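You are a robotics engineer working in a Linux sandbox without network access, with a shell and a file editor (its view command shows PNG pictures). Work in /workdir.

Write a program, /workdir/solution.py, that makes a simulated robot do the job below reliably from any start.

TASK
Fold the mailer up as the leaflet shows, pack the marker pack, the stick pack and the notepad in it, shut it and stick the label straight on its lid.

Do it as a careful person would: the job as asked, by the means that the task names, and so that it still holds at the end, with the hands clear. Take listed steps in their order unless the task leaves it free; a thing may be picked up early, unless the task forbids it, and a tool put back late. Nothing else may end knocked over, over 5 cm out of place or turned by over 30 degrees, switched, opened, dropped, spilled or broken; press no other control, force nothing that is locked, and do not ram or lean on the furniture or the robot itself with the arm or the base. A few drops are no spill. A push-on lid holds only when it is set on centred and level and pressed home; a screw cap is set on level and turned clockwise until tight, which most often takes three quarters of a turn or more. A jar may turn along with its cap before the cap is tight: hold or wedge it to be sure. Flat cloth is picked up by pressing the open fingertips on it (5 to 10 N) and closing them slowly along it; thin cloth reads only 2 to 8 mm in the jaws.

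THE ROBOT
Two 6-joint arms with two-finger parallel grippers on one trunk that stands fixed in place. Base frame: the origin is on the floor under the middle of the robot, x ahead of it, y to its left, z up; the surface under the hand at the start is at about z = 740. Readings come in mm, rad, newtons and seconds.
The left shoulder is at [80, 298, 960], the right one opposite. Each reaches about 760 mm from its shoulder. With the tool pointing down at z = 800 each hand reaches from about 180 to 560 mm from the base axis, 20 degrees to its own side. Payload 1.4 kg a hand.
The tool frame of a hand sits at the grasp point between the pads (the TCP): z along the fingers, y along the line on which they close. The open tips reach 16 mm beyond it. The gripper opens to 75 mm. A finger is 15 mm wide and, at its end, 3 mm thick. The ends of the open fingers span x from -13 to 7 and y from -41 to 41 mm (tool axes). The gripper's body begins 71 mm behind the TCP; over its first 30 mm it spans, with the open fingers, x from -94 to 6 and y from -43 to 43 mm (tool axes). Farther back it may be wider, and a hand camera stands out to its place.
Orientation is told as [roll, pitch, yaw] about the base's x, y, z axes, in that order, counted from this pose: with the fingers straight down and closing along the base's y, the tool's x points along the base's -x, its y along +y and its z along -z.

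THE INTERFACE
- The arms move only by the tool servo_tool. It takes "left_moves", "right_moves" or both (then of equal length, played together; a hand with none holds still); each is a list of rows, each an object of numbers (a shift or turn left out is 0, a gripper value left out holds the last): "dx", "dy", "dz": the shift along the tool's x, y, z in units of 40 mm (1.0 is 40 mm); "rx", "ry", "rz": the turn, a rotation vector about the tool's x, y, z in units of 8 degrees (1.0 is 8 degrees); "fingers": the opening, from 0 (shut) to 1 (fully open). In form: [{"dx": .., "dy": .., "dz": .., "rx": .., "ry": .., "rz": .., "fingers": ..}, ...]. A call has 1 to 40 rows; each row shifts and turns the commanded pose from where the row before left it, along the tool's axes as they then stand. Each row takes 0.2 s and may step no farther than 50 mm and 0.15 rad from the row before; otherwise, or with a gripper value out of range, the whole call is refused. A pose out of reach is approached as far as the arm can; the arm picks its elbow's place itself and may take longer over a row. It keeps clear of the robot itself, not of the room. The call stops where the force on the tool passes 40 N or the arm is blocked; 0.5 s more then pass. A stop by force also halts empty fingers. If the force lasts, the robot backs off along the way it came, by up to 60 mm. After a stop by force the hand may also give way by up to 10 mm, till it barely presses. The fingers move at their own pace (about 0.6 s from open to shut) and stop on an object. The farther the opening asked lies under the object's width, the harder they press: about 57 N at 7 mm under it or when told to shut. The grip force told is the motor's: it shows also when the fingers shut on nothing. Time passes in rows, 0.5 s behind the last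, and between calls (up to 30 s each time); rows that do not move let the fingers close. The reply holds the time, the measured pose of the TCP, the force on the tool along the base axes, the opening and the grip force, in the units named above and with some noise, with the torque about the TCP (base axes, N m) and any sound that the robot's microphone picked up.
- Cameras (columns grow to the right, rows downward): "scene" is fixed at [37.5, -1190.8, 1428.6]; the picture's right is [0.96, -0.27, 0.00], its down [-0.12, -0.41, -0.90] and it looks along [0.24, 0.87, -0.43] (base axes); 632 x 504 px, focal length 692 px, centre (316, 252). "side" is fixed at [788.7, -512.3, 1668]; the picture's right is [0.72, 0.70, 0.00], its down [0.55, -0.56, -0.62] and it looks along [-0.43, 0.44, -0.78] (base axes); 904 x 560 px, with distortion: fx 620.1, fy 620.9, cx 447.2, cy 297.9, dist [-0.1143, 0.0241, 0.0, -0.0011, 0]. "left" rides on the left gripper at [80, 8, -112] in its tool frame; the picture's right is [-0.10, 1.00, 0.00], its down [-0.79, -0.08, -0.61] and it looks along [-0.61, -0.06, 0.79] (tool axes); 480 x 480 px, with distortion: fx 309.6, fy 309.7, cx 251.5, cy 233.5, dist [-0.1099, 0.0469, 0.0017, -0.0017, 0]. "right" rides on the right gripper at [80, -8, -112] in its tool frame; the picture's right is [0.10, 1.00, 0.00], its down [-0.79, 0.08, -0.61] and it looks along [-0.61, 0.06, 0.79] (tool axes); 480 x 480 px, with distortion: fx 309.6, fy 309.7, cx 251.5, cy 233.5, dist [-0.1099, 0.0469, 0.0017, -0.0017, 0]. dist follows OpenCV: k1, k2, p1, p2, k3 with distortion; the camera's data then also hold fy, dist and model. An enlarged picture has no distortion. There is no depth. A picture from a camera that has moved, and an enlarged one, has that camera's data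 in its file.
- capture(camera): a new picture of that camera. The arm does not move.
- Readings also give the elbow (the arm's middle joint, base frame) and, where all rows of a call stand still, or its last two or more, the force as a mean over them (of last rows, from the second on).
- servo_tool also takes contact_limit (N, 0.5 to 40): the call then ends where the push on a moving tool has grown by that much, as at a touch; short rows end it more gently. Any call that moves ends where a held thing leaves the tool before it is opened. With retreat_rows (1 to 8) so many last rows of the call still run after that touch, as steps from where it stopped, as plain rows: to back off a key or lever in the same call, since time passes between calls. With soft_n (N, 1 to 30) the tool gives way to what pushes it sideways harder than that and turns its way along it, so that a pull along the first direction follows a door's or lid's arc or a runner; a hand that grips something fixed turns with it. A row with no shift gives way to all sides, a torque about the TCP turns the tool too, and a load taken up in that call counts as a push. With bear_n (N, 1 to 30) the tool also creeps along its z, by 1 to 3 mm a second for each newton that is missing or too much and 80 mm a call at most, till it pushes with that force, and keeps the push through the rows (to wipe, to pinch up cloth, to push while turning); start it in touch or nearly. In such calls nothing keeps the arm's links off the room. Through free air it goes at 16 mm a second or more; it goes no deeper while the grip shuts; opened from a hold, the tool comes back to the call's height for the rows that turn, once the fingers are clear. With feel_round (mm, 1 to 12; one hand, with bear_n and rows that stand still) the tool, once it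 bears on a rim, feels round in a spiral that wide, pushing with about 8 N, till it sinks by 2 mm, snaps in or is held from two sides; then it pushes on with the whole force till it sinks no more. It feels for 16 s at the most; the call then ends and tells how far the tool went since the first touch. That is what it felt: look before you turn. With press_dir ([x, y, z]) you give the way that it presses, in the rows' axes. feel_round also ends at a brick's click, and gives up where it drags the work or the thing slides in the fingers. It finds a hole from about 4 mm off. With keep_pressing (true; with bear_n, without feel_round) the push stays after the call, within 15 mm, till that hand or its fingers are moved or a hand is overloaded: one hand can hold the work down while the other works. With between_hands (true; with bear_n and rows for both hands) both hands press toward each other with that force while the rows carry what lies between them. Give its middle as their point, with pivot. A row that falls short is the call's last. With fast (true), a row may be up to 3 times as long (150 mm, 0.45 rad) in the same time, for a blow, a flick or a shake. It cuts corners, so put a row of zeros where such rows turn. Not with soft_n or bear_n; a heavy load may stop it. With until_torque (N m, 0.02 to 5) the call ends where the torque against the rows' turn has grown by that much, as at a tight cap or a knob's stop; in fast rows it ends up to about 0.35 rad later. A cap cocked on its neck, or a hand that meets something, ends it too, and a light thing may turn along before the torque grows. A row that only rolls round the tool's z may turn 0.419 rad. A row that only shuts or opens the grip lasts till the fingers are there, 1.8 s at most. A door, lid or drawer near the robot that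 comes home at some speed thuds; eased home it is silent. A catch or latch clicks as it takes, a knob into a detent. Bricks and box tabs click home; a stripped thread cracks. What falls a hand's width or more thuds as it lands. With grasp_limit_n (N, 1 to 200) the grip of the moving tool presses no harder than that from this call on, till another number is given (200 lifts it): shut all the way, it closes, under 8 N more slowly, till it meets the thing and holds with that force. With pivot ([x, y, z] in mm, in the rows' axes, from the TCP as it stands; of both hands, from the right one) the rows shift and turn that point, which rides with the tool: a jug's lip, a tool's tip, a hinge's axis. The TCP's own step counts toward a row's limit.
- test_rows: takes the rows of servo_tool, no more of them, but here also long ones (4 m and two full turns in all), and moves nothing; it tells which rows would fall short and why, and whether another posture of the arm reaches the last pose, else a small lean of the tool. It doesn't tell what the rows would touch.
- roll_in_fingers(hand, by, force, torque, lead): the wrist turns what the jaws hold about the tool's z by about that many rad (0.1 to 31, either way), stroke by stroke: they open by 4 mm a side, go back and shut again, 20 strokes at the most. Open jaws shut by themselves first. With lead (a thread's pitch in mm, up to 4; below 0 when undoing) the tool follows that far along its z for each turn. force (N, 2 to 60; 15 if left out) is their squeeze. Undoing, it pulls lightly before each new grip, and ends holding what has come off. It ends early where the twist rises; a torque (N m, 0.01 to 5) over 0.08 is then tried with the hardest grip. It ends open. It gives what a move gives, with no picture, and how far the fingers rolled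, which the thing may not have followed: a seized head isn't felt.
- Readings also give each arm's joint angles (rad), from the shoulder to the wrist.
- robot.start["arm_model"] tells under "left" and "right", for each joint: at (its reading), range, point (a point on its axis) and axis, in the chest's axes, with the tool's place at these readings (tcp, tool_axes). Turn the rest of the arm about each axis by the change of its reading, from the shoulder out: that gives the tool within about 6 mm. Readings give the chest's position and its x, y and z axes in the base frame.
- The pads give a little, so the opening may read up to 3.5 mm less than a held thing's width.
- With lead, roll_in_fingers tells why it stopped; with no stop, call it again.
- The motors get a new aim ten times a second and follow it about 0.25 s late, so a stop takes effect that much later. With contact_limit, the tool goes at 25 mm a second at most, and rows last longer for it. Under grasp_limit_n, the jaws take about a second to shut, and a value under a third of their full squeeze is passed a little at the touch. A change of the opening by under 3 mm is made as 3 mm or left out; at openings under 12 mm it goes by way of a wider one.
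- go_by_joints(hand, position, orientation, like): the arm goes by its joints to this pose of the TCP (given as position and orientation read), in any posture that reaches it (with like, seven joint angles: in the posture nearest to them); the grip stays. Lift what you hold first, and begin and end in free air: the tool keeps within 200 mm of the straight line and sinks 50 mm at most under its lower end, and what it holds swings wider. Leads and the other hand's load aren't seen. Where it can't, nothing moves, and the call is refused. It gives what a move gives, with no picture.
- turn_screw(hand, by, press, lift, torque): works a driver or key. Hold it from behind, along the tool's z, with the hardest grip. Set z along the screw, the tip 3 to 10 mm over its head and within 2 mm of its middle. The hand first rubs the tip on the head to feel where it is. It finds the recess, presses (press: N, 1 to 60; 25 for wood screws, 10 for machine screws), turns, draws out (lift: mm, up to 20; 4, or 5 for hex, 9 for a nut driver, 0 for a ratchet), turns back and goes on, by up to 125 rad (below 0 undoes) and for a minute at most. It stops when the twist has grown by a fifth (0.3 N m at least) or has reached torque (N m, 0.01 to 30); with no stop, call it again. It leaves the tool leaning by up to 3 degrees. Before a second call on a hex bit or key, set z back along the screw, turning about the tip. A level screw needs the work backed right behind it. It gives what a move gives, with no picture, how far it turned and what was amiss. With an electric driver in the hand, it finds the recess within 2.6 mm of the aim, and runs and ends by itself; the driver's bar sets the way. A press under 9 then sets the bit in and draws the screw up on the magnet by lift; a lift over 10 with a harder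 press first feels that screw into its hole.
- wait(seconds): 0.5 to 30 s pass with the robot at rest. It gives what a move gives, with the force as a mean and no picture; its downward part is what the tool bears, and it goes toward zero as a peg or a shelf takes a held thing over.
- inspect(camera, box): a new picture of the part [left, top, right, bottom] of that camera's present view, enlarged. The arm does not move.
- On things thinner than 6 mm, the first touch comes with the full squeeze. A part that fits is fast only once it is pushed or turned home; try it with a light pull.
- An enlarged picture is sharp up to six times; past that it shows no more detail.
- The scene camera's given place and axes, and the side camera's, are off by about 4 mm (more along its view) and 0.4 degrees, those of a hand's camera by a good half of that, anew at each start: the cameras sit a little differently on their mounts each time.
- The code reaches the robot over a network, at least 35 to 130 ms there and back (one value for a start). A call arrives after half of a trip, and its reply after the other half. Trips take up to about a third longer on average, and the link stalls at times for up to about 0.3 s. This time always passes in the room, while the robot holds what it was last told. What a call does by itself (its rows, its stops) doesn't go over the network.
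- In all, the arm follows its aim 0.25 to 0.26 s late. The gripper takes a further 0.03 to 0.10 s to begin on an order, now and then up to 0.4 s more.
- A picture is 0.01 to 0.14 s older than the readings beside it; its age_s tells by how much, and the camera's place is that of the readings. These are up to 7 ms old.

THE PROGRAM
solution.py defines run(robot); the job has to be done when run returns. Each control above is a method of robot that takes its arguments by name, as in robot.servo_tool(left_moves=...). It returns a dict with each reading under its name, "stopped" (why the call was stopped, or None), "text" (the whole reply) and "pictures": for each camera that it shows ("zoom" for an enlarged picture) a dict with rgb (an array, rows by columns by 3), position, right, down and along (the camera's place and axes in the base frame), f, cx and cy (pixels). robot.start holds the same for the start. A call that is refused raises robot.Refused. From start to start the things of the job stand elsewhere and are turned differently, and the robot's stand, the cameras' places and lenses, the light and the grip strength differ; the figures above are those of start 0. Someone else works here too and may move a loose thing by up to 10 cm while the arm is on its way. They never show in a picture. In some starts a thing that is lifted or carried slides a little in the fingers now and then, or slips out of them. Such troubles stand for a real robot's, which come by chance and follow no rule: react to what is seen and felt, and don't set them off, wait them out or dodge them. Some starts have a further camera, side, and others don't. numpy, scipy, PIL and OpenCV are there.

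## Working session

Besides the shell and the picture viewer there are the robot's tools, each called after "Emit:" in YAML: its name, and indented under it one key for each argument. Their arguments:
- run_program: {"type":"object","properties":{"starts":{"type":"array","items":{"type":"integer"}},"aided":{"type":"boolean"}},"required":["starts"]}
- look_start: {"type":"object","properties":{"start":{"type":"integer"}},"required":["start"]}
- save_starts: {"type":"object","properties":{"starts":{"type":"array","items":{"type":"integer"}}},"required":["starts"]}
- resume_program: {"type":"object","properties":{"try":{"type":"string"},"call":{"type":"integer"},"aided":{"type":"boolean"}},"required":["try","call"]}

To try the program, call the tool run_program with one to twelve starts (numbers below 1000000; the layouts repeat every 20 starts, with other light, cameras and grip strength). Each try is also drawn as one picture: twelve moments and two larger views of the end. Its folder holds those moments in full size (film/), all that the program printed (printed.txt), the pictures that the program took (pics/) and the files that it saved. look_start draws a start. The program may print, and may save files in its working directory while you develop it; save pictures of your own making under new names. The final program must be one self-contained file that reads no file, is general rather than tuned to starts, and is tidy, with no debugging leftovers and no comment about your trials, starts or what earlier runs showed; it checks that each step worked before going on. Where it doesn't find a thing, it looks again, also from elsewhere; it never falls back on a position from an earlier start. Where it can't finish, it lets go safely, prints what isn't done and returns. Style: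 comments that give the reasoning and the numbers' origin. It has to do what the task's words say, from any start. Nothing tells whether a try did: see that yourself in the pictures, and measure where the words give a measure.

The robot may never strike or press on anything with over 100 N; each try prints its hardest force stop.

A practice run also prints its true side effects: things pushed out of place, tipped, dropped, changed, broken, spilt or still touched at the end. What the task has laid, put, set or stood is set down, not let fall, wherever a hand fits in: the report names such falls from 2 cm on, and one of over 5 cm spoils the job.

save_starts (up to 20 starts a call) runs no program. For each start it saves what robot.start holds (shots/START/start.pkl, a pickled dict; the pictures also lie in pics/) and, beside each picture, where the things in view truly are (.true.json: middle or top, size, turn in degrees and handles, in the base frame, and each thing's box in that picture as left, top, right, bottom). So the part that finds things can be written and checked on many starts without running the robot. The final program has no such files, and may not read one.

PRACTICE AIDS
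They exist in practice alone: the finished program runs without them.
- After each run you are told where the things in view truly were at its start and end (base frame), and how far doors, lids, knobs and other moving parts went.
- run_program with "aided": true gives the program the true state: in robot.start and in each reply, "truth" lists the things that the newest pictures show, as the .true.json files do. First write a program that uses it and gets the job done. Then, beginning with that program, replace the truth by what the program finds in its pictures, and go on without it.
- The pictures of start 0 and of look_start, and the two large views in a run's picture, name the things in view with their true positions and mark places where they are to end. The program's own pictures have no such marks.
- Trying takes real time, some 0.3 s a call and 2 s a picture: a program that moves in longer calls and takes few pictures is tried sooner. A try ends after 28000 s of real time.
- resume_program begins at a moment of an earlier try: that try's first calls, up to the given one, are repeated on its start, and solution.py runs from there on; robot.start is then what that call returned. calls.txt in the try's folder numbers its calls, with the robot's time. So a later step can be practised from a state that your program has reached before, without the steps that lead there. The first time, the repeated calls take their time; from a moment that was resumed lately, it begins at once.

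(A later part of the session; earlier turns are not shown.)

Emit:
run_program:
  starts: [121,122,123,126,129,133,134,138,124,132,136,137]
  aided: true

```text
start 121: the program ran to its end; ended at 1855 s after 1053 calls; force stops 0; side effects: none; picture: runs/106_start121/film.png
truly, at the start (base frame, mm): mailer middle [437.0, -112.0, 741.0], turned 2.0 degrees; marker pack middle [487.0, 335.0, 750.0], turned 25.0 degrees; mailer inside top [437.0, -108.0, 743.0], turned 2.0 degrees; stick pack middle [247.0, 209.0, 750.0], turned 148.0 degrees; notepad middle [266.0, 430.0, 749.0], turned -51.0 degrees; label middle [256.0, -389.0, 815.0], turned -79.0 degrees; mailer tuck flap middle [427.0, 171.0, 741.0], turned to -0.0 degrees (shut 90.0, open 0.0); mailer left lid wing middle [314.0, 77.0, 741.0], turned to 0.0 degrees (shut 90.0, open 0.0); label feeder middle [296.0, -382.0, 777.0], turned -79.0 degrees; mailer lid middle [430.0, 80.0, 741.0], turned to 0.0 degrees (shut 90.0, open 0.0); mailer left back ear middle [305.0, -21.0, 741.0], turned to 0.0 degrees (shut 90.0, open 0.0); mailer back wall middle [434.0, -15.0, 741.0], turned to -0.0 degrees (shut 90.0, open 0.0); mailer right lid wing middle [546.0, 85.0, 741.0], turned to 0.0 degrees (shut 90.0, open 0.0); mailer right back ear middle [562.0, -12.0, 741.0], turned to 0.0 degrees (shut 90.0, open 0.0); mailer left front ear middle [312.0, -211.0, 741.0], turned to -0.0 degrees (shut 90.0, open 0.0); mailer left outer wall middle [301.0, -117.0, 741.0], turned to 0.0 degrees (shut 90.0, open 0.0)
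truly, at the end (base frame, mm): mailer middle [430.0, 17.0, 741.0], turned -78.0 degrees; marker pack middle [465.0, 27.0, 753.0], turned -78.0 degrees; mailer inside top [433.0, 18.0, 743.0], turned -78.0 degrees; stick pack middle [413.0, 13.0, 753.0], turned 104.0 degrees; notepad middle [436.0, 21.0, 773.0], turned -78.0 degrees; label middle [435.0, 0.0, 806.0], turned -78.0 degrees; label feeder middle [296.0, -382.0, 777.0], turned -79.0 degrees; mailer left wall top middle [408.0, 115.0, 806.0], turned to 93.3 degrees (shut 90.0, open 0.0); mailer left outer wall middle [407.0, 118.0, 774.0], turned to 89.6 degrees (shut 90.0, open 0.0); mailer left inner wall middle [409.0, 111.0, 774.0], turned to 86.1 degrees (shut 90.0, open 0.0); mailer left lid wing middle [411.0, 105.0, 780.0], turned to 95.5 degrees (shut 90.0, open 0.0); mailer left back ear middle [442.0, 122.0, 772.0], turned to 89.6 degrees (shut 90.0, open 0.0); mailer right front ear middle [416.0, -88.0, 773.0], turned to 89.6 degrees (shut 90.0, open 0.0); mailer right wall top middle [451.0, -81.0, 806.0], turned to 93.3 degrees (shut 90.0, open 0.0); mailer right outer wall middle [452.0, -84.0, 774.0], turned to 89.6 degrees (shut 90.0, open 0.0); mailer right inner wall middle [450.0, -77.0, 774.0], turned to 86.1 degrees (shut 90.0, open 0.0)
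truly, parts that move: mailer tuck flap turns from 90 (shut) to 0 (open) degrees: -0 at the start, -1 to 117 on the way, 88.6 at the end; mailer left lid wing turns from 90 (shut) to 0 (open) degrees: 0 at the start, 0 to 162 on the way, 95.5 at the end; mailer lid turns from 90 (shut) to 0 (open) degrees: 0 at the start, -27.5 to 91.1 on the way, 91 at the end; mailer left back ear turns from 90 (shut) to 0 (open) degrees: 0 at the start, 0 to 158.6 on the way, 89.6 at the end; mailer back wall turns from 90 (shut) to 0 (open) degrees: -0 at the start, -0 to 91.1 on the way, 91.1 at the end; mailer right lid wing turns from 90 (shut) to 0 (open) degrees: 0 at the start, 0 to 160.2 on the way, 95.2 at the end; mailer right back ear turns from 90 (shut) to 0 (open) degrees: 0 at the start, 0 to 158.7 on the way, 89.6 at the end; mailer left front ear turns from 90 (shut) to 0 (open) degrees: -0 at the start, -54.6 to 156.3 on the way, 89.6 at the end

start 122: the program ran to its end; ended at 1521 s after 835 calls; force stops 0; side effects: none; picture: runs/106_start122/film.png
truly, at the start (base frame, mm): mailer middle [383.0, 50.0, 741.0], turned -91.0 degrees; marker pack middle [549.0, 373.0, 750.0], turned 176.0 degrees; mailer inside top [387.0, 50.0, 743.0], turned -91.0 degrees; stick pack middle [503.0, 534.0, 750.0], turned -147.0 degrees; notepad middle [352.0, 505.0, 749.0], turned 48.0 degrees; label middle [478.0, -359.0, 815.0], turned -59.0 degrees; label feeder middle [513.0, -338.0, 777.0], turned -59.0 degrees; mailer left front ear middle [290.0, 180.0, 741.0], turned to -0.0 degrees (shut 90.0, open 0.0); mailer left inner wall middle [386.0, 257.0, 741.0], turned to 0.0 degrees (shut 90.0, open 0.0); mailer left wall top middle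 [385.0, 221.0, 741.0], turned to 0.0 degrees (shut 90.0, open 0.0); mailer right inner wall middle [380.0, -158.0, 741.0], turned to 0.0 degrees (shut 90.0, open 0.0); mailer left outer wall middle [385.0, 186.0, 741.0], turned to 0.0 degrees (shut 90.0, open 0.0); mailer right wall top middle [380.0, -122.0, 741.0], turned to 0.0 degrees (shut 90.0, open 0.0); mailer left back ear middle [480.0, 177.0, 741.0], turned to 0.0 degrees (shut 90.0, open 0.0); mailer front wall middle [287.0, 51.0, 741.0], turned to 0.0 degrees (shut 90.0, open 0.0); mailer right front ear middle [286.0, -78.0, 741.0], turned to -0.0 degrees (shut 90.0, open 0.0)
truly, at the end (base frame, mm): mailer middle [450.0, 20.0, 741.0], turned -74.0 degrees; marker pack middle [486.0, 25.0, 753.0], turned 105.0 degrees; mailer inside top [454.0, 21.0, 743.0], turned -74.0 degrees; stick pack middle [433.0, 12.0, 753.0], turned 106.0 degrees; notepad middle [448.0, 22.0, 773.0], turned -75.0 degrees; label middle [478.0, -359.0, 815.0], turned -59.0 degrees; label feeder middle [513.0, -338.0, 777.0], turned -59.0 degrees; mailer left wall top middle [423.0, 116.0, 807.0], turned to 89.0 degrees (shut 90.0, open 0.0); mailer left lid wing middle [422.0, 106.0, 822.0], turned to 93.8 degrees (shut 90.0, open 0.0); mailer left front ear middle [389.0, 107.0, 772.0], turned to 89.6 degrees (shut 90.0, open 0.0); mailer left outer wall middle [422.0, 119.0, 774.0], turned to 89.6 degrees (shut 90.0, open 0.0); mailer left inner wall middle [424.0, 112.0, 775.0], turned to 90.3 degrees (shut 90.0, open 0.0); mailer left back ear middle [456.0, 125.0, 772.0], turned to 89.6 degrees (shut 90.0, open 0.0); mailer right front ear middle [443.0, -86.0, 772.0], turned to 89.6 degrees (shut 90.0, open 0.0);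 mailer right lid wing middle [471.0, -68.0, 822.0], turned to 94.4 degrees (shut 90.0, open 0.0); mailer right wall top middle [477.0, -77.0, 806.0], turned to 92.5 degrees (shut 90.0, open 0.0)
truly, parts that move: mailer left front ear turns from 90 (shut) to 0 (open) degrees: -0 at the start, -56.5 to 157.7 on the way, 89.6 at the end; mailer left inner wall turns from 90 (shut) to 0 (open) degrees: 0 at the start, 0 to 131.3 on the way, 90.3 at the end; mailer left wall top turns from 90 (shut) to 0 (open) degrees: 0 at the start, 0 to 89.9 on the way, 89 at the end; mailer right inner wall turns from 90 (shut) to 0 (open) degrees: 0 at the start, 0 to 130.3 on the way, 86.9 at the end; mailer left outer wall turns from 90 (shut) to 0 (open) degrees: 0 at the start, 0 to 90.5 on the way, 89.6 at the end; mailer right wall top turns from 90 (shut) to 0 (open) degrees: 0 at the start, 0 to 93.4 on the way, 92.5 at the end; mailer left back ear turns from 90 (shut) to 0 (open) degrees: 0 at the start, 0 to 160.4 on the way, 89.6 at the end; mailer front wall turns from 90 (shut) to 0 (open) degrees: 0 at the start, 0 to 154.3 on the way, 90.9 at the end

start 123: the program ran to its end; ended at 1729 s after 1035 calls; force stops 0; side effects: none; picture: runs/106_start123/film.png
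truly, at the start (base frame, mm): mailer middle [466.0, -85.0, 741.0], turned -114.0 degrees; marker pack middle [701.0, 332.0, 750.0], turned 63.0 degrees; mailer inside top [469.0, -87.0, 743.0], turned -114.0 degrees; stick pack middle [558.0, 290.0, 750.0], turned 19.0 degrees; notepad middle [425.0, 200.0, 749.0], turned 117.0 degrees; label middle [405.0, -472.0, 815.0], turned -52.0 degrees; mailer right front ear middle [327.0, -165.0, 741.0], turned to -0.0 degrees (shut 90.0, open 0.0); mailer front wall middle [378.0, -46.0, 741.0], turned to 0.0 degrees (shut 90.0, open 0.0); mailer right outer wall middle [411.0, -210.0, 741.0], turned to 0.0 degrees (shut 90.0, open 0.0); mailer right wall top middle [396.0, -243.0, 741.0], turned to 0.0 degrees (shut 90.0, open 0.0); mailer right inner wall middle [382.0, -275.0, 741.0], turned to 0.0 degrees (shut 90.0, open 0.0); mailer right back ear middle [501.0, -241.0, 741.0], turned to 0.0 degrees (shut 90.0, open 0.0); mailer left front ear middle [430.0, 71.0, 741.0], turned to -0.0 degrees (shut 90.0, open 0.0); mailer back wall middle [554.0, -124.0, 741.0], turned to -0.0 degrees (shut 90.0, open 0.0); mailer left outer wall middle [520.0, 39.0, 741.0], turned to 0.0 degrees (shut 90.0, open 0.0); mailer left wall top middle [535.0, 72.0, 741.0], turned to 0.0 degrees (shut 90.0, open 0.0)
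truly, at the end (base frame, mm): mailer middle [436.0, 5.0, 741.0], turned -76.0 degrees; marker pack middle [472.0, 7.0, 753.0], turned -74.0 degrees; mailer inside top [440.0, 6.0, 743.0], turned -76.0 degrees; stick pack middle [418.0, -5.0, 753.0], turned -76.0 degrees; notepad middle [434.0, -3.0, 773.0], turned -78.0 degrees; label middle [442.0, -16.0, 806.0], turned -77.0 degrees; label feeder middle [437.0, -447.0, 777.0], turned -52.0 degrees; mailer left wall top middle [412.0, 102.0, 807.0], turned to 87.9 degrees (shut 90.0, open 0.0); mailer left front ear middle [378.0, 94.0, 773.0], turned to 89.6 degrees (shut 90.0, open 0.0); mailer left outer wall middle [411.0, 106.0, 774.0], turned to 89.6 degrees (shut 90.0, open 0.0); mailer left inner wall middle [413.0, 99.0, 775.0], turned to 91.4 degrees (shut 90.0, open 0.0); mailer right front ear middle [426.0, -101.0, 773.0], turned to 89.6 degrees (shut 90.0, open 0.0); mailer left lid wing middle [415.0, 92.0, 780.0], turned to 97.1 degrees (shut 90.0, open 0.0); mailer left back ear middle [446.0, 111.0, 772.0], turned to 89.6 degrees (shut 90.0, open 0.0); mailer right wall top middle [460.0, -92.0, 807.0], turned to 87.8 degrees (shut 90.0, open 0.0); mailer right outer wall middle [461.0, -95.0, 774.0], turned to 89.6 degrees (shut 90.0, open 0.0)
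truly, parts that move: mailer right front ear turns from 90 (shut) to 0 (open) degrees: -0 at the start, -34.3 to 157.8 on the way, 89.6 at the end; mailer front wall turns from 90 (shut) to 0 (open) degrees: 0 at the start, 0 to 148.5 on the way, 89.3 at the end; mailer right outer wall turns from 90 (shut) to 0 (open) degrees: 0 at the start, 0 to 90.5 on the way, 89.6 at the end; mailer right wall top turns from 90 (shut) to 0 (open) degrees: 0 at the start, -0.2 to 89.1 on the way, 87.8 at the end; mailer right inner wall turns from 90 (shut) to 0 (open) degrees: 0 at the start, 0 to 129.4 on the way, 91.6 at the end; mailer right back ear turns from 90 (shut) to 0 (open) degrees: 0 at the start, 0 to 160.2 on the way, 89.6 at the end; mailer left front ear turns from 90 (shut) to 0 (open) degrees: -0 at the start, -34.3 to 156.3 on the way, 89.6 at the end; mailer back wall turns from 90 (shut) to 0 (open) degrees: -0 at the start, -0 to 91.2 on the way, 91.1 at the end

start 126: the program ran to its end; ended at 1633 s after 934 calls; force stops 0; side effects: none; picture: runs/106_start126/film.png
truly, at the start (base frame, mm): mailer middle [293.0, 50.0, 741.0], turned -97.0 degrees; marker pack middle [367.0, 360.0, 750.0], turned -5.0 degrees; mailer inside top [297.0, 50.0, 743.0], turned -97.0 degrees; stick pack middle [522.0, 384.0, 750.0], turned 75.0 degrees; notepad middle [349.0, 489.0, 749.0], turned 118.0 degrees; label middle [268.0, -364.0, 815.0], turned -70.0 degrees; mailer front wall middle [197.0, 63.0, 741.0], turned to 0.0 degrees (shut 90.0, open 0.0); mailer left inner wall middle [319.0, 256.0, 741.0], turned to 0.0 degrees (shut 90.0, open 0.0); mailer right outer wall middle [275.0, -85.0, 741.0], turned to 0.0 degrees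 (shut 90.0, open 0.0); mailer back wall middle [389.0, 38.0, 741.0], turned to -0.0 degrees (shut 90.0, open 0.0); mailer right front ear middle [182.0, -65.0, 741.0], turned to -0.0 degrees (shut 90.0, open 0.0); mailer left wall top middle [315.0, 221.0, 741.0], turned to 0.0 degrees (shut 90.0, open 0.0); mailer right wall top middle [271.0, -120.0, 741.0], turned to 0.0 degrees (shut 90.0, open 0.0); mailer right back ear middle [371.0, -89.0, 741.0], turned to 0.0 degrees (shut 90.0, open 0.0); mailer left outer wall middle [310.0, 185.0, 741.0], turned to 0.0 degrees (shut 90.0, open 0.0); mailer left front ear middle [215.0, 190.0, 741.0], turned to -0.0 degrees (shut 90.0, open 0.0)
truly, at the end (base frame, mm): mailer middle [433.0, 16.0, 741.0], turned -77.0 degrees; marker pack middle [470.0, 27.0, 753.0], turned -78.0 degrees; mailer inside top [436.0, 17.0, 743.0], turned -77.0 degrees; stick pack middle [413.0, 20.0, 753.0], turned 103.0 degrees; notepad middle [431.0, 22.0, 773.0], turned -77.0 degrees; label middle [436.0, -2.0, 806.0], turned -78.0 degrees; label feeder middle [306.0, -350.0, 777.0], turned -70.0 degrees; mailer left wall top middle [410.0, 114.0, 806.0], turned to 92.0 degrees (shut 90.0, open 0.0); mailer left front ear middle [375.0, 106.0, 773.0], turned to 89.6 degrees (shut 90.0, open 0.0); mailer left outer wall middle [409.0, 117.0, 774.0], turned to 89.6 degrees (shut 90.0, open 0.0); mailer left inner wall middle [411.0, 110.0, 774.0], turned to 87.3 degrees (shut 90.0, open 0.0); mailer left lid wing middle [412.0, 105.0, 780.0], turned to 93.5 degrees (shut 90.0, open 0.0); mailer left back ear middle [444.0, 122.0, 772.0], turned to 89.6 degrees (shut 90.0, open 0.0); mailer right front ear middle [420.0, -89.0, 773.0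], turned to 89.6 degrees (shut 90.0, open 0.0); mailer right wall top middle [455.0, -81.0, 806.0], turned to 92.2 degrees (shut 90.0, open 0.0); mailer right outer wall middle [456.0, -85.0, 774.0], turned to 89.6 degrees (shut 90.0, open 0.0)
truly, parts that move: mailer front wall turns from 90 (shut) to 0 (open) degrees: 0 at the start, 0 to 151.3 on the way, 89.3 at the end; mailer left inner wall turns from 90 (shut) to 0 (open) degrees: 0 at the start, 0 to 132.3 on the way, 87.3 at the end; mailer right outer wall turns from 90 (shut) to 0 (open) degrees: 0 at the start, 0 to 90.5 on the way, 89.6 at the end; mailer back wall turns from 90 (shut) to 0 (open) degrees: -0 at the start, -0 to 91.1 on the way, 91 at the end; mailer right front ear turns from 90 (shut) to 0 (open) degrees: -0 at the start, -45.7 to 156.1 on the way, 89.6 at the end; mailer left wall top turns from 90 (shut) to 0 (open) degrees: 0 at the start, 0 to 92.8 on the way, 92 at the end; mailer right wall top turns from 90 (shut) to 0 (open) degrees: 0 at the start, -0.2 to 93 on the way, 92.2 at the end; mailer right back ear turns from 90 (shut) to 0 (open) degrees: 0 at the start, 0 to 160.1 on the way, 89.6 at the end

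start 129: the program ran to its end; ended at 1618 s after 992 calls; force stops 0; side effects: none; picture: runs/106_start129/film.png
truly, at the start (base frame, mm): mailer middle [457.0, -36.0, 741.0], turned 125.0 degrees; marker pack middle [607.0, 297.0, 750.0], turned 131.0 degrees; mailer inside top [454.0, -38.0, 743.0], turned 125.0 degrees; stick pack middle [335.0, 258.0, 750.0], turned -106.0 degrees; notepad middle [605.0, 156.0, 749.0], turned 139.0 degrees; label middle [458.0, -408.0, 815.0], turned -78.0 degrees; mailer lid middle [300.0, -145.0, 741.0], turned to 0.0 degrees (shut 90.0, open 0.0); mailer back wall middle [378.0, -91.0, 741.0], turned to -0.0 degrees (shut 90.0, open 0.0); mailer right lid wing middle [233.0, -51.0, 741.0], turned to 0.0 degrees (shut 90.0, open 0.0); mailer right back ear middle [305.0, 15.0, 741.0], turned to 0.0 degrees (shut 90.0, open 0.0); mailer tuck flap middle [225.0, -198.0, 741.0], turned to -0.0 degrees (shut 90.0, open 0.0); mailer left lid wing middle [366.0, -242.0, 741.0], turned to 0.0 degrees (shut 90.0, open 0.0); mailer left back ear middle [453.0, -196.0, 741.0], turned to 0.0 degrees (shut 90.0, open 0.0); mailer right outer wall middle [379.0, 76.0, 741.0], turned to 0.0 degrees (shut 90.0, open 0.0); mailer right wall top middle [359.0, 105.0, 741.0], turned to 0.0 degrees (shut 90.0, open 0.0); mailer left outer wall middle [535.0, -148.0, 741.0], turned to 0.0 degrees (shut 90.0, open 0.0)
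truly, at the end (base frame, mm): mailer middle [432.0, 13.0, 741.0], turned -80.0 degrees; marker pack middle [468.0, 22.0, 753.0], turned 102.0 degrees; mailer inside top [436.0, 14.0, 743.0], turned -80.0 degrees; stick pack middle [416.0, 11.0, 753.0], turned 99.0 degrees; notepad middle [434.0, 14.0, 773.0], turned 100.0 degrees; label middle [436.0, -9.0, 806.0], turned -80.0 degrees; label feeder middle [497.0, -399.0, 777.0], turned -78.0 degrees; mailer left wall top middle [415.0, 112.0, 806.0], turned to 93.0 degrees (shut 90.0, open 0.0); mailer left front ear middle [380.0, 106.0, 773.0], turned to 89.6 degrees (shut 90.0, open 0.0); mailer left outer wall middle [414.0, 115.0, 774.0], turned to 89.6 degrees (shut 90.0, open 0.0); mailer left inner wall middle [416.0, 108.0, 774.0], turned to 86.4 degrees (shut 90.0, open 0.0); mailer left lid wing middle [417.0, 102.0, 780.0], turned to 95.2 degrees (shut 90.0, open 0.0); mailer right front ear middle [415.0, -91.0, 773.0], turned to 89.6 degrees (shut 90.0, open 0.0); mailer right wall top middle [450.0, -85.0, 806.0], turned to 93.3 degrees (shut 90.0, open 0.0); mailer right outer wall middle [450.0, -89.0, 774.0], turned to 89.6 degrees (shut 90.0, open 0.0); mailer right inner wall middle [449.0, -82.0, 774.0], turned to 86.0 degrees (shut 90.0, open 0.0)
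truly, parts that move: mailer lid turns from 90 (shut) to 0 (open) degrees: 0 at the start, -25.5 to 91.1 on the way, 91 at the end; mailer back wall turns from 90 (shut) to 0 (open) degrees: -0 at the start, -0 to 91.2 on the way, 91.1 at the end; mailer right lid wing turns from 90 (shut) to 0 (open) degrees: 0 at the start, 0 to 163.2 on the way, 95.4 at the end; mailer right back ear turns from 90 (shut) to 0 (open) degrees: 0 at the start, 0 to 160.4 on the way, 89.6 at the end; mailer tuck flap turns from 90 (shut) to 0 (open) degrees: -0 at the start, -0 to 119.4 on the way, 88.6 at the end; mailer left lid wing turns from 90 (shut) to 0 (open) degrees: 0 at the start, 0 to 160.7 on the way, 95.2 at the end; mailer left back ear turns from 90 (shut) to 0 (open) degrees: 0 at the start, 0 to 157.2 on the way, 89.6 at the end; mailer right outer wall turns from 90 (shut) to 0 (open) degrees: 0 at the start, 0 to 90.5 on the way, 89.6 at the end

start 133: the program ran to its end; ended at 1701 s after 1016 calls; force stops 0; side effects: none; picture: runs/106_start133/film.png
truly, at the start (base frame, mm): mailer middle [494.0, -181.0, 741.0], turned -3.0 degrees; marker pack middle [583.0, 262.0, 750.0], turned -63.0 degrees; mailer inside top [494.0, -177.0, 743.0], turned -3.0 degrees; stick pack middle [366.0, 160.0, 750.0], turned 176.0 degrees; notepad middle [261.0, 206.0, 749.0], turned -70.0 degrees; label middle [515.0, -412.0, 815.0], turned -113.0 degrees; mailer left outer wall middle [358.0, -175.0, 741.0], turned to 0.0 degrees (shut 90.0, open 0.0); mailer left wall top middle [322.0, -173.0, 741.0], turned to 0.0 degrees (shut 90.0, open 0.0); mailer left inner wall middle [287.0, -172.0, 741.0], turned to 0.0 degrees (shut 90.0,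 open 0.0); mailer left back ear middle [370.0, -80.0, 741.0], turned to 0.0 degrees (shut 90.0, open 0.0); mailer left front ear middle [361.0, -270.0, 741.0], turned to -0.0 degrees (shut 90.0, open 0.0); mailer back wall middle [498.0, -84.0, 741.0], turned to -0.0 degrees (shut 90.0, open 0.0); mailer front wall middle [489.0, -277.0, 741.0], turned to 0.0 degrees (shut 90.0, open 0.0); mailer left lid wing middle [386.0, 17.0, 741.0], turned to 0.0 degrees (shut 90.0, open 0.0); mailer lid middle [502.0, 10.0, 741.0], turned to 0.0 degrees (shut 90.0, open 0.0); mailer right outer wall middle [630.0, -187.0, 741.0], turned to 0.0 degrees (shut 90.0, open 0.0)
truly, at the end (base frame, mm): mailer middle [435.0, 19.0, 741.0], turned -75.0 degrees; marker pack middle [465.0, 36.0, 753.0], turned 106.0 degrees; mailer inside top [439.0, 20.0, 743.0], turned -75.0 degrees; stick pack middle [418.0, 19.0, 753.0], turned 106.0 degrees; notepad middle [435.0, 23.0, 773.0], turned 106.0 degrees; label middle [438.0, -4.0, 806.0], turned -73.0 degrees; mailer left wall top middle [409.0, 116.0, 807.0], turned to 87.3 degrees (shut 90.0, open 0.0); mailer left outer wall middle [408.0, 119.0, 774.0], turned to 89.6 degrees (shut 90.0, open 0.0); mailer left inner wall middle [410.0, 112.0, 775.0], turned to 92.0 degrees (shut 90.0, open 0.0); mailer left lid wing middle [411.0, 107.0, 780.0], turned to 93.3 degrees (shut 90.0, open 0.0); mailer left back ear middle [442.0, 125.0, 772.0], turned to 89.6 degrees (shut 90.0, open 0.0); mailer right front ear middle [427.0, -87.0, 773.0], turned to 89.6 degrees (shut 90.0, open 0.0); label feeder middle [552.0, -428.0, 777.0], turned -113.0 degrees; mailer right wall top middle [461.0, -77.0, 807.0], turned to 88.2 degrees (shut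 90.0, open 0.0); mailer right outer wall middle [462.0, -81.0, 774.0], turned to 89.6 degrees (shut 90.0, open 0.0); mailer right inner wall middle [460.0, -74.0, 775.0], turned to 91.1 degrees (shut 90.0, open 0.0)
truly, parts that move: mailer left outer wall turns from 90 (shut) to 0 (open) degrees: 0 at the start, 0 to 90.6 on the way, 89.6 at the end; mailer left wall top turns from 90 (shut) to 0 (open) degrees: 0 at the start, 0 to 88.7 on the way, 87.3 at the end; mailer left inner wall turns from 90 (shut) to 0 (open) degrees: 0 at the start, 0 to 132.8 on the way, 92 at the end; mailer left back ear turns from 90 (shut) to 0 (open) degrees: 0 at the start, 0 to 159.5 on the way, 89.6 at the end; mailer left front ear turns from 90 (shut) to 0 (open) degrees: -0 at the start, -53.8 to 156.8 on the way, 89.6 at the end; mailer back wall turns from 90 (shut) to 0 (open) degrees: -0 at the start, -0 to 91.1 on the way, 91.1 at the end; mailer front wall turns from 90 (shut) to 0 (open) degrees: 0 at the start, 0 to 153.6 on the way, 89.3 at the end; mailer left lid wing turns from 90 (shut) to 0 (open) degrees: 0 at the start, 0 to 157.6 on the way, 93.3 at the end

start 134: the program ran to its end; ended at 1609 s after 902 calls; force stops 0; side effects: none; picture: runs/106_start134/film.png
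truly, at the start (base frame, mm): mailer middle [448.0, 75.0, 741.0], turned -79.0 degrees; marker pack middle [699.0, 331.0, 750.0], turned -55.0 degrees; mailer inside top [451.0, 76.0, 743.0], turned -79.0 degrees; stick pack middle [575.0, 340.0, 750.0], turned -163.0 degrees; notepad middle [391.0, 382.0, 749.0], turned -98.0 degrees; label middle [639.0, -242.0, 815.0], turned -122.0 degrees; mailer right front ear middle [379.0, -69.0, 741.0], turned to -0.0 degrees (shut 90.0, open 0.0); mailer front wall middle [353.0, 57.0, 741.0], turned to 0.0 degrees (shut 90.0, open 0.0); mailer right outer wall middle [474.0, -58.0, 741.0], turned to 0.0 degrees (shut 90.0, open 0.0); mailer left front ear middle [329.0, 183.0, 741.0], turned to -0.0 degrees (shut 90.0, open 0.0); mailer right wall top middle [481.0, -93.0, 741.0], turned to 0.0 degrees (shut 90.0, open 0.0); mailer right inner wall middle [488.0, -128.0, 741.0], turned to 0.0 degrees (shut 90.0, open 0.0); mailer left outer wall middle [421.0, 209.0, 741.0], turned to 0.0 degrees (shut 90.0, open 0.0); mailer right back ear middle [566.0, -33.0, 741.0], turned to 0.0 degrees (shut 90.0, open 0.0); mailer back wall middle [542.0, 94.0, 741.0], turned to -0.0 degrees (shut 90.0, open 0.0); mailer left inner wall middle [407.0, 278.0, 741.0], turned to 0.0 degrees (shut 90.0, open 0.0)
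truly, at the end (base frame, mm): mailer middle [443.0, 12.0, 741.0], turned -87.0 degrees; marker pack middle [478.0, 14.0, 753.0], turned -87.0 degrees; mailer inside top [447.0, 12.0, 743.0], turned -87.0 degrees; stick pack middle [424.0, 3.0, 753.0], turned 93.0 degrees; notepad middle [446.0, 14.0, 773.0], turned -85.0 degrees; label middle [442.0, -8.0, 806.0], turned -85.0 degrees; mailer left wall top middle [437.0, 112.0, 806.0], turned to 93.0 degrees (shut 90.0, open 0.0); mailer left front ear middle [401.0, 110.0, 773.0], turned to 89.6 degrees (shut 90.0, open 0.0); mailer left outer wall middle [437.0, 115.0, 774.0], turned to 89.6 degrees (shut 90.0, open 0.0); mailer left inner wall middle [437.0, 108.0, 774.0], turned to 86.3 degrees (shut 90.0, open 0.0); mailer left lid wing middle [438.0, 103.0, 780.0], turned to 93.3 degrees (shut 90.0, open 0.0); mailer right front ear middle [413.0, -90.0, 773.0], turned to 89.6 degrees (shut 90.0, open 0.0); mailer right wall top middle [448.0, -88.0, 806.0], turned to 92.9 degrees (shut 90.0, open 0.0); mailer left back ear middle [472.0, 114.0, 772.0], turned to 89.6 degrees (shut 90.0, open 0.0); mailer right outer wall middle [449.0, -91.0, 774.0], turned to 89.6 degrees (shut 90.0, open 0.0); mailer right inner wall middle [448.0, -84.0, 774.0], turned to 86.5 degrees (shut 90.0, open 0.0)
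truly, parts that move: mailer right front ear turns from 90 (shut) to 0 (open) degrees: -0 at the start, -50.9 to 157 on the way, 89.6 at the end; mailer front wall turns from 90 (shut) to 0 (open) degrees: 0 at the start, 0 to 152.7 on the way, 89.3 at the end; mailer right outer wall turns from 90 (shut) to 0 (open) degrees: 0 at the start, 0 to 90.5 on the way, 89.6 at the end; mailer left front ear turns from 90 (shut) to 0 (open) degrees: -0 at the start, -50.9 to 156.6 on the way, 89.6 at the end; mailer right wall top turns from 90 (shut) to 0 (open) degrees: 0 at the start, -0.1 to 93.5 on the way, 92.9 at the end; mailer right inner wall turns from 90 (shut) to 0 (open) degrees: 0 at the start, -0.2 to 129.9 on the way, 86.5 at the end; mailer left outer wall turns from 90 (shut) to 0 (open) degrees: 0 at the start, 0 to 90.5 on the way, 89.6 at the end; mailer right back ear turns from 90 (shut) to 0 (open) degrees: 0 at the start, 0 to 157.9 on the way, 89.6 at the end

start 138: the program ran to its end; ended at 1744 s after 1029 calls; force stops 0; side effects: none; picture: runs/106_start138/film.png
truly, at the start (base frame, mm): mailer middle [407.0, -6.0, 741.0], turned -97.0 degrees; marker pack middle [486.0, 372.0, 750.0], turned 124.0 degrees; mailer inside top [411.0, -7.0, 743.0], turned -97.0 degrees; stick pack middle [638.0, 286.0, 750.0], turned -115.0 degrees; notepad middle [339.0, 298.0, 749.0], turned -50.0 degrees; label middle [462.0, -426.0, 815.0], turned -115.0 degrees; mailer left front ear middle [327.0, 132.0, 741.0], turned to -0.0 degrees (shut 90.0, open 0.0); label feeder middle [499.0, -443.0, 777.0], turned -115.0 degrees; mailer left wall top middle [427.0, 164.0, 741.0], turned to 0.0 degrees (shut 90.0, open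 0.0); mailer left inner wall middle [431.0, 200.0, 741.0], turned to 0.0 degrees (shut 90.0, open 0.0); mailer left outer wall middle [423.0, 129.0, 741.0], turned to 0.0 degrees (shut 90.0, open 0.0); mailer front wall middle [312.0, 5.0, 741.0], turned to 0.0 degrees (shut 90.0, open 0.0); mailer right inner wall middle [384.0, -212.0, 741.0], turned to 0.0 degrees (shut 90.0, open 0.0); mailer right wall top middle [388.0, -177.0, 741.0], turned to 0.0 degrees (shut 90.0, open 0.0); mailer left back ear middle [517.0, 111.0, 741.0], turned to 0.0 degrees (shut 90.0, open 0.0); mailer right front ear middle [298.0, -123.0, 741.0], turned to -0.0 degrees (shut 90.0, open 0.0)
truly, at the end (base frame, mm): mailer middle [434.0, 13.0, 741.0], turned -78.0 degrees; marker pack middle [467.0, 14.0, 753.0], turned 103.0 degrees; mailer inside top [438.0, 14.0, 743.0], turned -78.0 degrees; stick pack middle [417.0, 9.0, 753.0], turned -78.0 degrees; notepad middle [433.0, 12.0, 773.0], turned 101.0 degrees; label middle [439.0, -11.0, 806.0], turned -79.0 degrees; mailer left wall top middle [414.0, 111.0, 807.0], turned to 87.6 degrees (shut 90.0, open 0.0); label feeder middle [499.0, -443.0, 777.0], turned -115.0 degrees; mailer left front ear middle [379.0, 104.0, 773.0], turned to 89.6 degrees (shut 90.0, open 0.0); mailer left outer wall middle [413.0, 114.0, 774.0], turned to 89.6 degrees (shut 90.0, open 0.0); mailer left inner wall middle [414.0, 107.0, 775.0], turned to 91.8 degrees (shut 90.0, open 0.0); mailer left lid wing middle [416.0, 100.0, 780.0], turned to 97.9 degrees (shut 90.0, open 0.0); mailer left back ear middle [447.0, 118.0, 772.0], turned to 89.6 degrees (shut 90.0, open 0.0); mailer right front ear middle [420.0, -92.0, 773.0], turned to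 89.6 degrees (shut 90.0, open 0.0); mailer right wall top middle [455.0, -85.0, 806.0], turned to 93.3 degrees (shut 90.0, open 0.0); mailer right outer wall middle [455.0, -88.0, 774.0], turned to 89.6 degrees (shut 90.0, open 0.0)
truly, parts that move: mailer left front ear turns from 90 (shut) to 0 (open) degrees: -0 at the start, -44.3 to 157.6 on the way, 89.6 at the end; mailer left wall top turns from 90 (shut) to 0 (open) degrees: 0 at the start, 0 to 88.9 on the way, 87.6 at the end; mailer left inner wall turns from 90 (shut) to 0 (open) degrees: 0 at the start, 0 to 131.6 on the way, 91.8 at the end; mailer left outer wall turns from 90 (shut) to 0 (open) degrees: 0 at the start, 0 to 90.5 on the way, 89.6 at the end; mailer front wall turns from 90 (shut) to 0 (open) degrees: 0 at the start, 0 to 150.9 on the way, 89.3 at the end; mailer right inner wall turns from 90 (shut) to 0 (open) degrees: 0 at the start, 0 to 130.7 on the way, 86.1 at the end; mailer right wall top turns from 90 (shut) to 0 (open) degrees: 0 at the start, 0 to 94.9 on the way, 93.3 at the end; mailer left back ear turns from 90 (shut) to 0 (open) degrees: 0 at the start, 0 to 156.9 on the way, 89.6 at the end

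start 124: the program ran to its end; ended at 1906 s after 1075 calls; force stops 0; side effects: none; picture: runs/106_start124/film.png
truly, at the start (base frame, mm): mailer middle [413.0, 218.0, 741.0], turned -141.0 degrees; marker pack middle [323.0, 533.0, 750.0], turned -141.0 degrees; mailer inside top [415.0, 215.0, 743.0], turned -141.0 degrees; stick pack middle [453.0, 467.0, 750.0], turned -58.0 degrees; notepad middle [234.0, 398.0, 749.0], turned -104.0 degrees; label middle [385.0, -205.0, 815.0], turned -102.0 degrees; mailer right inner wall middle [252.0, 87.0, 741.0], turned to 0.0 degrees (shut 90.0, open 0.0); mailer right wall top middle [280.0, 109.0, 741.0], turned to 0.0 degrees (shut 90.0, open 0.0); mailer right outer wall middle [307.0, 132.0, 741.0], turned to 0.0 degrees (shut 90.0, open 0.0); mailer right back ear middle [373.0, 63.0, 741.0], turned to 0.0 degrees (shut 90.0, open 0.0); mailer right lid wing middle [445.0, -5.0, 741.0], turned to 0.0 degrees (shut 90.0, open 0.0); mailer right front ear middle [253.0, 210.0, 741.0], turned to -0.0 degrees (shut 90.0, open 0.0); mailer front wall middle [352.0, 292.0, 741.0], turned to 0.0 degrees (shut 90.0, open 0.0); mailer left front ear middle [452.0, 373.0, 741.0], turned to -0.0 degrees (shut 90.0, open 0.0); mailer back wall middle [474.0, 143.0, 741.0], turned to -0.0 degrees (shut 90.0, open 0.0); label feeder middle [425.0, -214.0, 777.0], turned -102.0 degrees
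truly, at the end (base frame, mm): mailer middle [445.0, 20.0, 741.0], turned -75.0 degrees; marker pack middle [478.0, 25.0, 753.0], turned 104.0 degrees; mailer inside top [448.0, 21.0, 743.0], turned -75.0 degrees; stick pack middle [427.0, 18.0, 753.0], turned -75.0 degrees; notepad middle [446.0, 22.0, 773.0], turned 105.0 degrees; label middle [453.0, 3.0, 806.0], turned -79.0 degrees; label feeder middle [425.0, -214.0, 777.0], turned -102.0 degrees; mailer left wall top middle [419.0, 117.0, 807.0], turned to 87.5 degrees (shut 90.0, open 0.0); mailer left front ear middle [385.0, 108.0, 773.0], turned to 89.6 degrees (shut 90.0, open 0.0); mailer left outer wall middle [418.0, 120.0, 774.0], turned to 89.6 degrees (shut 90.0, open 0.0); mailer left inner wall middle [420.0, 113.0, 775.0], turned to 91.9 degrees (shut 90.0, open 0.0); mailer left lid wing middle [423.0, 106.0, 780.0], turned to 96.8 degrees (shut 90.0, open 0.0); mailer left back ear middle [453.0, 126.0, 772.0], turned to 89.6 degrees (shut 90.0, open 0.0); mailer right front ear middle [436.0, -86.0, 773.0], turned to 89.6 degrees (shut 90.0, open 0.0); mailer right wall top middle [470.0, -77.0, 806.0], turned to 92.1 degrees (shut 90.0, open 0.0); mailer right outer wall middle [471.0, -80.0, 774.0], turned to 89.6 degrees (shut 90.0, open 0.0)
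truly, parts that move: mailer right inner wall turns from 90 (shut) to 0 (open) degrees: 0 at the start, -0.1 to 130.3 on the way, 87.2 at the end; mailer right wall top turns from 90 (shut) to 0 (open) degrees: 0 at the start, -0.2 to 93.2 on the way, 92.1 at the end; mailer right outer wall turns from 90 (shut) to 0 (open) degrees: 0 at the start, 0 to 90.5 on the way, 89.6 at the end; mailer right back ear turns from 90 (shut) to 0 (open) degrees: 0 at the start, 0 to 158.9 on the way, 89.6 at the end; mailer right lid wing turns from 90 (shut) to 0 (open) degrees: 0 at the start, -0.5 to 159 on the way, 94.1 at the end; mailer right front ear turns from 90 (shut) to 0 (open) degrees: -0 at the start, -41.5 to 157.3 on the way, 89.6 at the end; mailer front wall turns from 90 (shut) to 0 (open) degrees: 0 at the start, 0 to 150.2 on the way, 89.4 at the end; mailer left front ear turns from 90 (shut) to 0 (open) degrees: -0 at the start, -41.5 to 157.4 on the way, 89.6 at the end

start 132: the program ran to its end; ended at 1934 s after 1112 calls; force stops 0; side effects: none; picture: runs/106_start132/film.png
truly, at the start (base frame, mm): mailer middle [433.0, 134.0, 741.0], turned 136.0 degrees; marker pack middle [467.0, 450.0, 750.0], turned -79.0 degrees; mailer inside top [430.0, 131.0, 743.0], turned 136.0 degrees; stick pack middle [200.0, 309.0, 750.0], turned -99.0 degrees; notepad middle [276.0, 427.0, 749.0], turned -102.0 degrees; label middle [352.0, -286.0, 815.0], turned -63.0 degrees; mailer lid middle [300.0, -3.0, 741.0], turned to 0.0 degrees (shut 90.0, open 0.0); mailer tuck flap middle [236.0, -69.0, 741.0], turned to -0.0 degrees (shut 90.0, open 0.0); mailer right lid wing middle [215.0, 77.0, 741.0], turned to 0.0 degrees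 (shut 90.0, open 0.0); mailer back wall middle [366.0, 65.0, 741.0], turned to -0.0 degrees (shut 90.0, open 0.0); mailer left lid wing middle [382.0, -85.0, 741.0], turned to 0.0 degrees (shut 90.0, open 0.0); mailer right back ear middle [274.0, 155.0, 741.0], turned to 0.0 degrees (shut 90.0, open 0.0); mailer right inner wall middle [284.0, 278.0, 741.0], turned to 0.0 degrees (shut 90.0, open 0.0); mailer right wall top middle [310.0, 254.0, 741.0], turned to 0.0 degrees (shut 90.0, open 0.0); mailer left back ear middle [459.0, -24.0, 741.0], turned to 0.0 degrees (shut 90.0, open 0.0); mailer right outer wall middle [335.0, 229.0, 741.0], turned to 0.0 degrees (shut 90.0, open 0.0)
truly, at the end (base frame, mm): mailer middle [434.0, 19.0, 741.0], turned -77.0 degrees; marker pack middle [468.0, 27.0, 753.0], turned -77.0 degrees; mailer inside top [438.0, 20.0, 743.0], turned -77.0 degrees; stick pack middle [416.0, 16.0, 753.0], turned 103.0 degrees; notepad middle [438.0, 24.0, 773.0], turned 103.0 degrees; label middle [437.0, 2.0, 806.0], turned -78.0 degrees; label feeder middle [388.0, -268.0, 777.0], turned -63.0 degrees; mailer left wall top middle [411.0, 117.0, 806.0], turned to 92.8 degrees (shut 90.0, open 0.0); mailer left front ear middle [377.0, 109.0, 773.0], turned to 89.6 degrees (shut 90.0, open 0.0); mailer left outer wall middle [411.0, 120.0, 774.0], turned to 89.6 degrees (shut 90.0, open 0.0); mailer left inner wall middle [412.0, 113.0, 774.0], turned to 86.6 degrees (shut 90.0, open 0.0); mailer left lid wing middle [414.0, 107.0, 780.0], turned to 95.4 degrees (shut 90.0, open 0.0); mailer left back ear middle [445.0, 125.0, 772.0], turned to 89.6 degrees (shut 90.0, open 0.0); mailer right front ear middle [422.0, -86.0, 773.0],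 turned to 89.6 degrees (shut 90.0, open 0.0); mailer right wall top middle [457.0, -78.0, 806.0], turned to 90.8 degrees (shut 90.0, open 0.0); mailer right outer wall middle [458.0, -82.0, 774.0], turned to 89.6 degrees (shut 90.0, open 0.0)
truly, parts that move: mailer lid turns from 90 (shut) to 0 (open) degrees: 0 at the start, -25.8 to 91.1 on the way, 91 at the end; mailer tuck flap turns from 90 (shut) to 0 (open) degrees: -0 at the start, -0 to 117.4 on the way, 88.6 at the end; mailer right lid wing turns from 90 (shut) to 0 (open) degrees: 0 at the start, 0 to 159.1 on the way, 94.3 at the end; mailer back wall turns from 90 (shut) to 0 (open) degrees: -0 at the start, -0 to 91.2 on the way, 91.1 at the end; mailer left lid wing turns from 90 (shut) to 0 (open) degrees: 0 at the start, -0.2 to 161.7 on the way, 95.4 at the end; mailer right back ear turns from 90 (shut) to 0 (open) degrees: 0 at the start, 0 to 156.9 on the way, 89.6 at the end; mailer right inner wall turns from 90 (shut) to 0 (open) degrees: 0 at the start, 0 to 130.6 on the way, 88.6 at the end; mailer right wall top turns from 90 (shut) to 0 (open) degrees: 0 at the start, -0.1 to 92 on the way, 90.8 at the end

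start 136: the program ran to its end; ended at 1708 s after 1028 calls; force stops 0; side effects: none; picture: runs/106_start136/film.png
truly, at the start (base frame, mm): mailer middle [456.0, 111.0, 741.0], turned -111.0 degrees; marker pack middle [626.0, 427.0, 750.0], turned 85.0 degrees; mailer inside top [460.0, 109.0, 743.0], turned -111.0 degrees; stick pack middle [388.0, 360.0, 750.0], turned 128.0 degrees; notepad middle [677.0, 264.0, 749.0], turned 146.0 degrees; label middle [419.0, -369.0, 815.0], turned -82.0 degrees; mailer left front ear middle [413.0, 265.0, 741.0], turned to -0.0 degrees (shut 90.0, open 0.0); mailer front wall middle [366.0, 145.0, 741.0], turned to 0.0 degrees (shut 90.0, open 0.0); mailer right front ear middle [322.0, 24.0, 741.0], turned to -0.0 degrees (shut 90.0, open 0.0); mailer right inner wall middle [383.0, -83.0, 741.0], turned to 0.0 degrees (shut 90.0, open 0.0); mailer right wall top middle [395.0, -50.0, 741.0], turned to 0.0 degrees (shut 90.0, open 0.0); mailer right outer wall middle [408.0, -16.0, 741.0], turned to 0.0 degrees (shut 90.0, open 0.0); mailer left outer wall middle [505.0, 238.0, 741.0], turned to 0.0 degrees (shut 90.0, open 0.0); mailer left wall top middle [518.0, 271.0, 741.0], turned to 0.0 degrees (shut 90.0, open 0.0); mailer left inner wall middle [530.0, 304.0, 741.0], turned to 0.0 degrees (shut 90.0, open 0.0); mailer right back ear middle [500.0, -43.0, 741.0], turned to 0.0 degrees (shut 90.0, open 0.0)
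truly, at the end (base frame, mm): mailer middle [434.0, 14.0, 741.0], turned -79.0 degrees; marker pack middle [467.0, 26.0, 753.0], turned -79.0 degrees; mailer inside top [438.0, 15.0, 743.0], turned -79.0 degrees; stick pack middle [418.0, 13.0, 753.0], turned -79.0 degrees; notepad middle [436.0, 12.0, 773.0], turned 102.0 degrees; label middle [440.0, -4.0, 806.0], turned -80.0 degrees; label feeder middle [459.0, -363.0, 777.0], turned -82.0 degrees; mailer left wall top middle [415.0, 113.0, 806.0], turned to 91.7 degrees (shut 90.0, open 0.0); mailer left front ear middle [380.0, 106.0, 773.0], turned to 89.6 degrees (shut 90.0, open 0.0); mailer left outer wall middle [414.0, 116.0, 774.0], turned to 89.6 degrees (shut 90.0, open 0.0); mailer left inner wall middle [416.0, 109.0, 774.0], turned to 87.7 degrees (shut 90.0, open 0.0); mailer left lid wing middle [417.0, 102.0, 780.0], turned to 96.1 degrees (shut 90.0, open 0.0); mailer left back ear middle [449.0, 119.0, 772.0], turned to 89.6 degrees (shut 90.0, open 0.0); mailer right front ear middle [419.0, -91.0, 773.0], turned to 89.6 degrees (shut 90.0, open 0.0); mailer right wall top middle [454.0, -84.0, 807.0], turned to 87.6 degrees (shut 90.0, open 0.0); mailer right outer wall middle [455.0, -87.0, 774.0], turned to 89.6 degrees (shut 90.0, open 0.0)
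truly, parts that move: mailer left front ear turns from 90 (shut) to 0 (open) degrees: -0 at the start, -42.6 to 157.5 on the way, 89.6 at the end; mailer front wall turns from 90 (shut) to 0 (open) degrees: 0 at the start, -2.5 to 150.5 on the way, 89.3 at the end; mailer right front ear turns from 90 (shut) to 0 (open) degrees: -0 at the start, -42.6 to 157.1 on the way, 89.6 at the end; mailer right inner wall turns from 90 (shut) to 0 (open) degrees: 0 at the start, 0 to 130.2 on the way, 91.7 at the end; mailer right wall top turns from 90 (shut) to 0 (open) degrees: 0 at the start, 0 to 88.7 on the way, 87.6 at the end; mailer right outer wall turns from 90 (shut) to 0 (open) degrees: 0 at the start, 0 to 90.5 on the way, 89.6 at the end; mailer left outer wall turns from 90 (shut) to 0 (open) degrees: 0 at the start, 0 to 90.5 on the way, 89.6 at the end; mailer left wall top turns from 90 (shut) to 0 (open) degrees: 0 at the start, 0 to 92.5 on the way, 91.7 at the end

start 137: the program ran to its end; ended at 1870 s after 1109 calls; force stops 0; side effects: none; picture: runs/106_start137/film.png
truly, at the start (base frame, mm): mailer middle [371.0, 85.0, 741.0], turned -163.0 degrees; marker pack middle [402.0, 383.0, 750.0], turned 83.0 degrees; mailer inside top [372.0, 81.0, 743.0], turned -163.0 degrees; stick pack middle [519.0, 501.0, 750.0], turned -72.0 degrees; notepad middle [234.0, 285.0, 749.0], turned 57.0 degrees; label middle [289.0, -285.0, 815.0], turned -99.0 degrees; label feeder middle [329.0, -292.0, 777.0], turned -99.0 degrees; mailer tuck flap middle [454.0, -185.0, 741.0], turned to -0.0 degrees (shut 90.0, open 0.0); mailer right lid wing middle [316.0, -133.0, 741.0], turned to 0.0 degrees (shut 90.0, open 0.0); mailer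 front wall middle [343.0, 177.0, 741.0], turned to 0.0 degrees (shut 90.0, open 0.0); mailer left front ear middle [466.0, 214.0, 741.0], turned to -0.0 degrees (shut 90.0, open 0.0); mailer right front ear middle [220.0, 139.0, 741.0], turned to -0.0 degrees (shut 90.0, open 0.0); mailer lid middle [427.0, -98.0, 741.0], turned to 0.0 degrees (shut 90.0, open 0.0); mailer right back ear middle [276.0, -44.0, 741.0], turned to 0.0 degrees (shut 90.0, open 0.0); mailer left outer wall middle [501.0, 125.0, 741.0], turned to 0.0 degrees (shut 90.0, open 0.0); mailer left wall top middle [535.0, 135.0, 741.0], turned to 0.0 degrees (shut 90.0, open 0.0)
truly, at the end (base frame, mm): mailer middle [424.0, 16.0, 741.0], turned -75.0 degrees; marker pack middle [458.0, 22.0, 753.0], turned 105.0 degrees; mailer inside top [428.0, 17.0, 743.0], turned -75.0 degrees; stick pack middle [407.0, 14.0, 753.0], turned 105.0 degrees; notepad middle [425.0, 15.0, 773.0], turned -76.0 degrees; label middle [429.0, -5.0, 806.0], turned -74.0 degrees; label feeder middle [329.0, -292.0, 777.0], turned -99.0 degrees; mailer left wall top middle [399.0, 113.0, 806.0], turned to 93.1 degrees (shut 90.0, open 0.0); mailer left front ear middle [364.0, 104.0, 773.0], turned to 89.6 degrees (shut 90.0, open 0.0); mailer left outer wall middle [398.0, 116.0, 774.0], turned to 89.6 degrees (shut 90.0, open 0.0); mailer left inner wall middle [400.0, 109.0, 774.0], turned to 86.3 degrees (shut 90.0, open 0.0); mailer left lid wing middle [402.0, 103.0, 780.0], turned to 94.4 degrees (shut 90.0, open 0.0); mailer left back ear middle [432.0, 122.0, 772.0], turned to 89.6 degrees (shut 90.0, open 0.0); mailer right front ear middle [416.0, -90.0, 773.0], turned to 89.6 degrees (shut 90.0, open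 0.0); mailer right wall top middle [450.0, -81.0, 807.0], turned to 88.5 degrees (shut 90.0, open 0.0); mailer right outer wall middle [451.0, -84.0, 774.0], turned to 89.6 degrees (shut 90.0, open 0.0)
truly, parts that move: mailer tuck flap turns from 90 (shut) to 0 (open) degrees: -0 at the start, -0 to 118 on the way, 88.5 at the end; mailer right lid wing turns from 90 (shut) to 0 (open) degrees: 0 at the start, -0.1 to 157.4 on the way, 93.4 at the end; mailer front wall turns from 90 (shut) to 0 (open) degrees: 0 at the start, 0 to 146.3 on the way, 89.3 at the end; mailer left front ear turns from 90 (shut) to 0 (open) degrees: -0 at the start, -27.6 to 159.4 on the way, 89.6 at the end; mailer right front ear turns from 90 (shut) to 0 (open) degrees: -0 at the start, -27.6 to 158.7 on the way, 89.6 at the end; mailer lid turns from 90 (shut) to 0 (open) degrees: 0 at the start, -27.1 to 91.1 on the way, 91.1 at the end; mailer right back ear turns from 90 (shut) to 0 (open) degrees: 0 at the start, 0 to 157 on the way, 89.6 at the end; mailer left outer wall turns from 90 (shut) to 0 (open) degrees: 0 at the start, 0 to 90.5 on the way, 89.6 at the end
```

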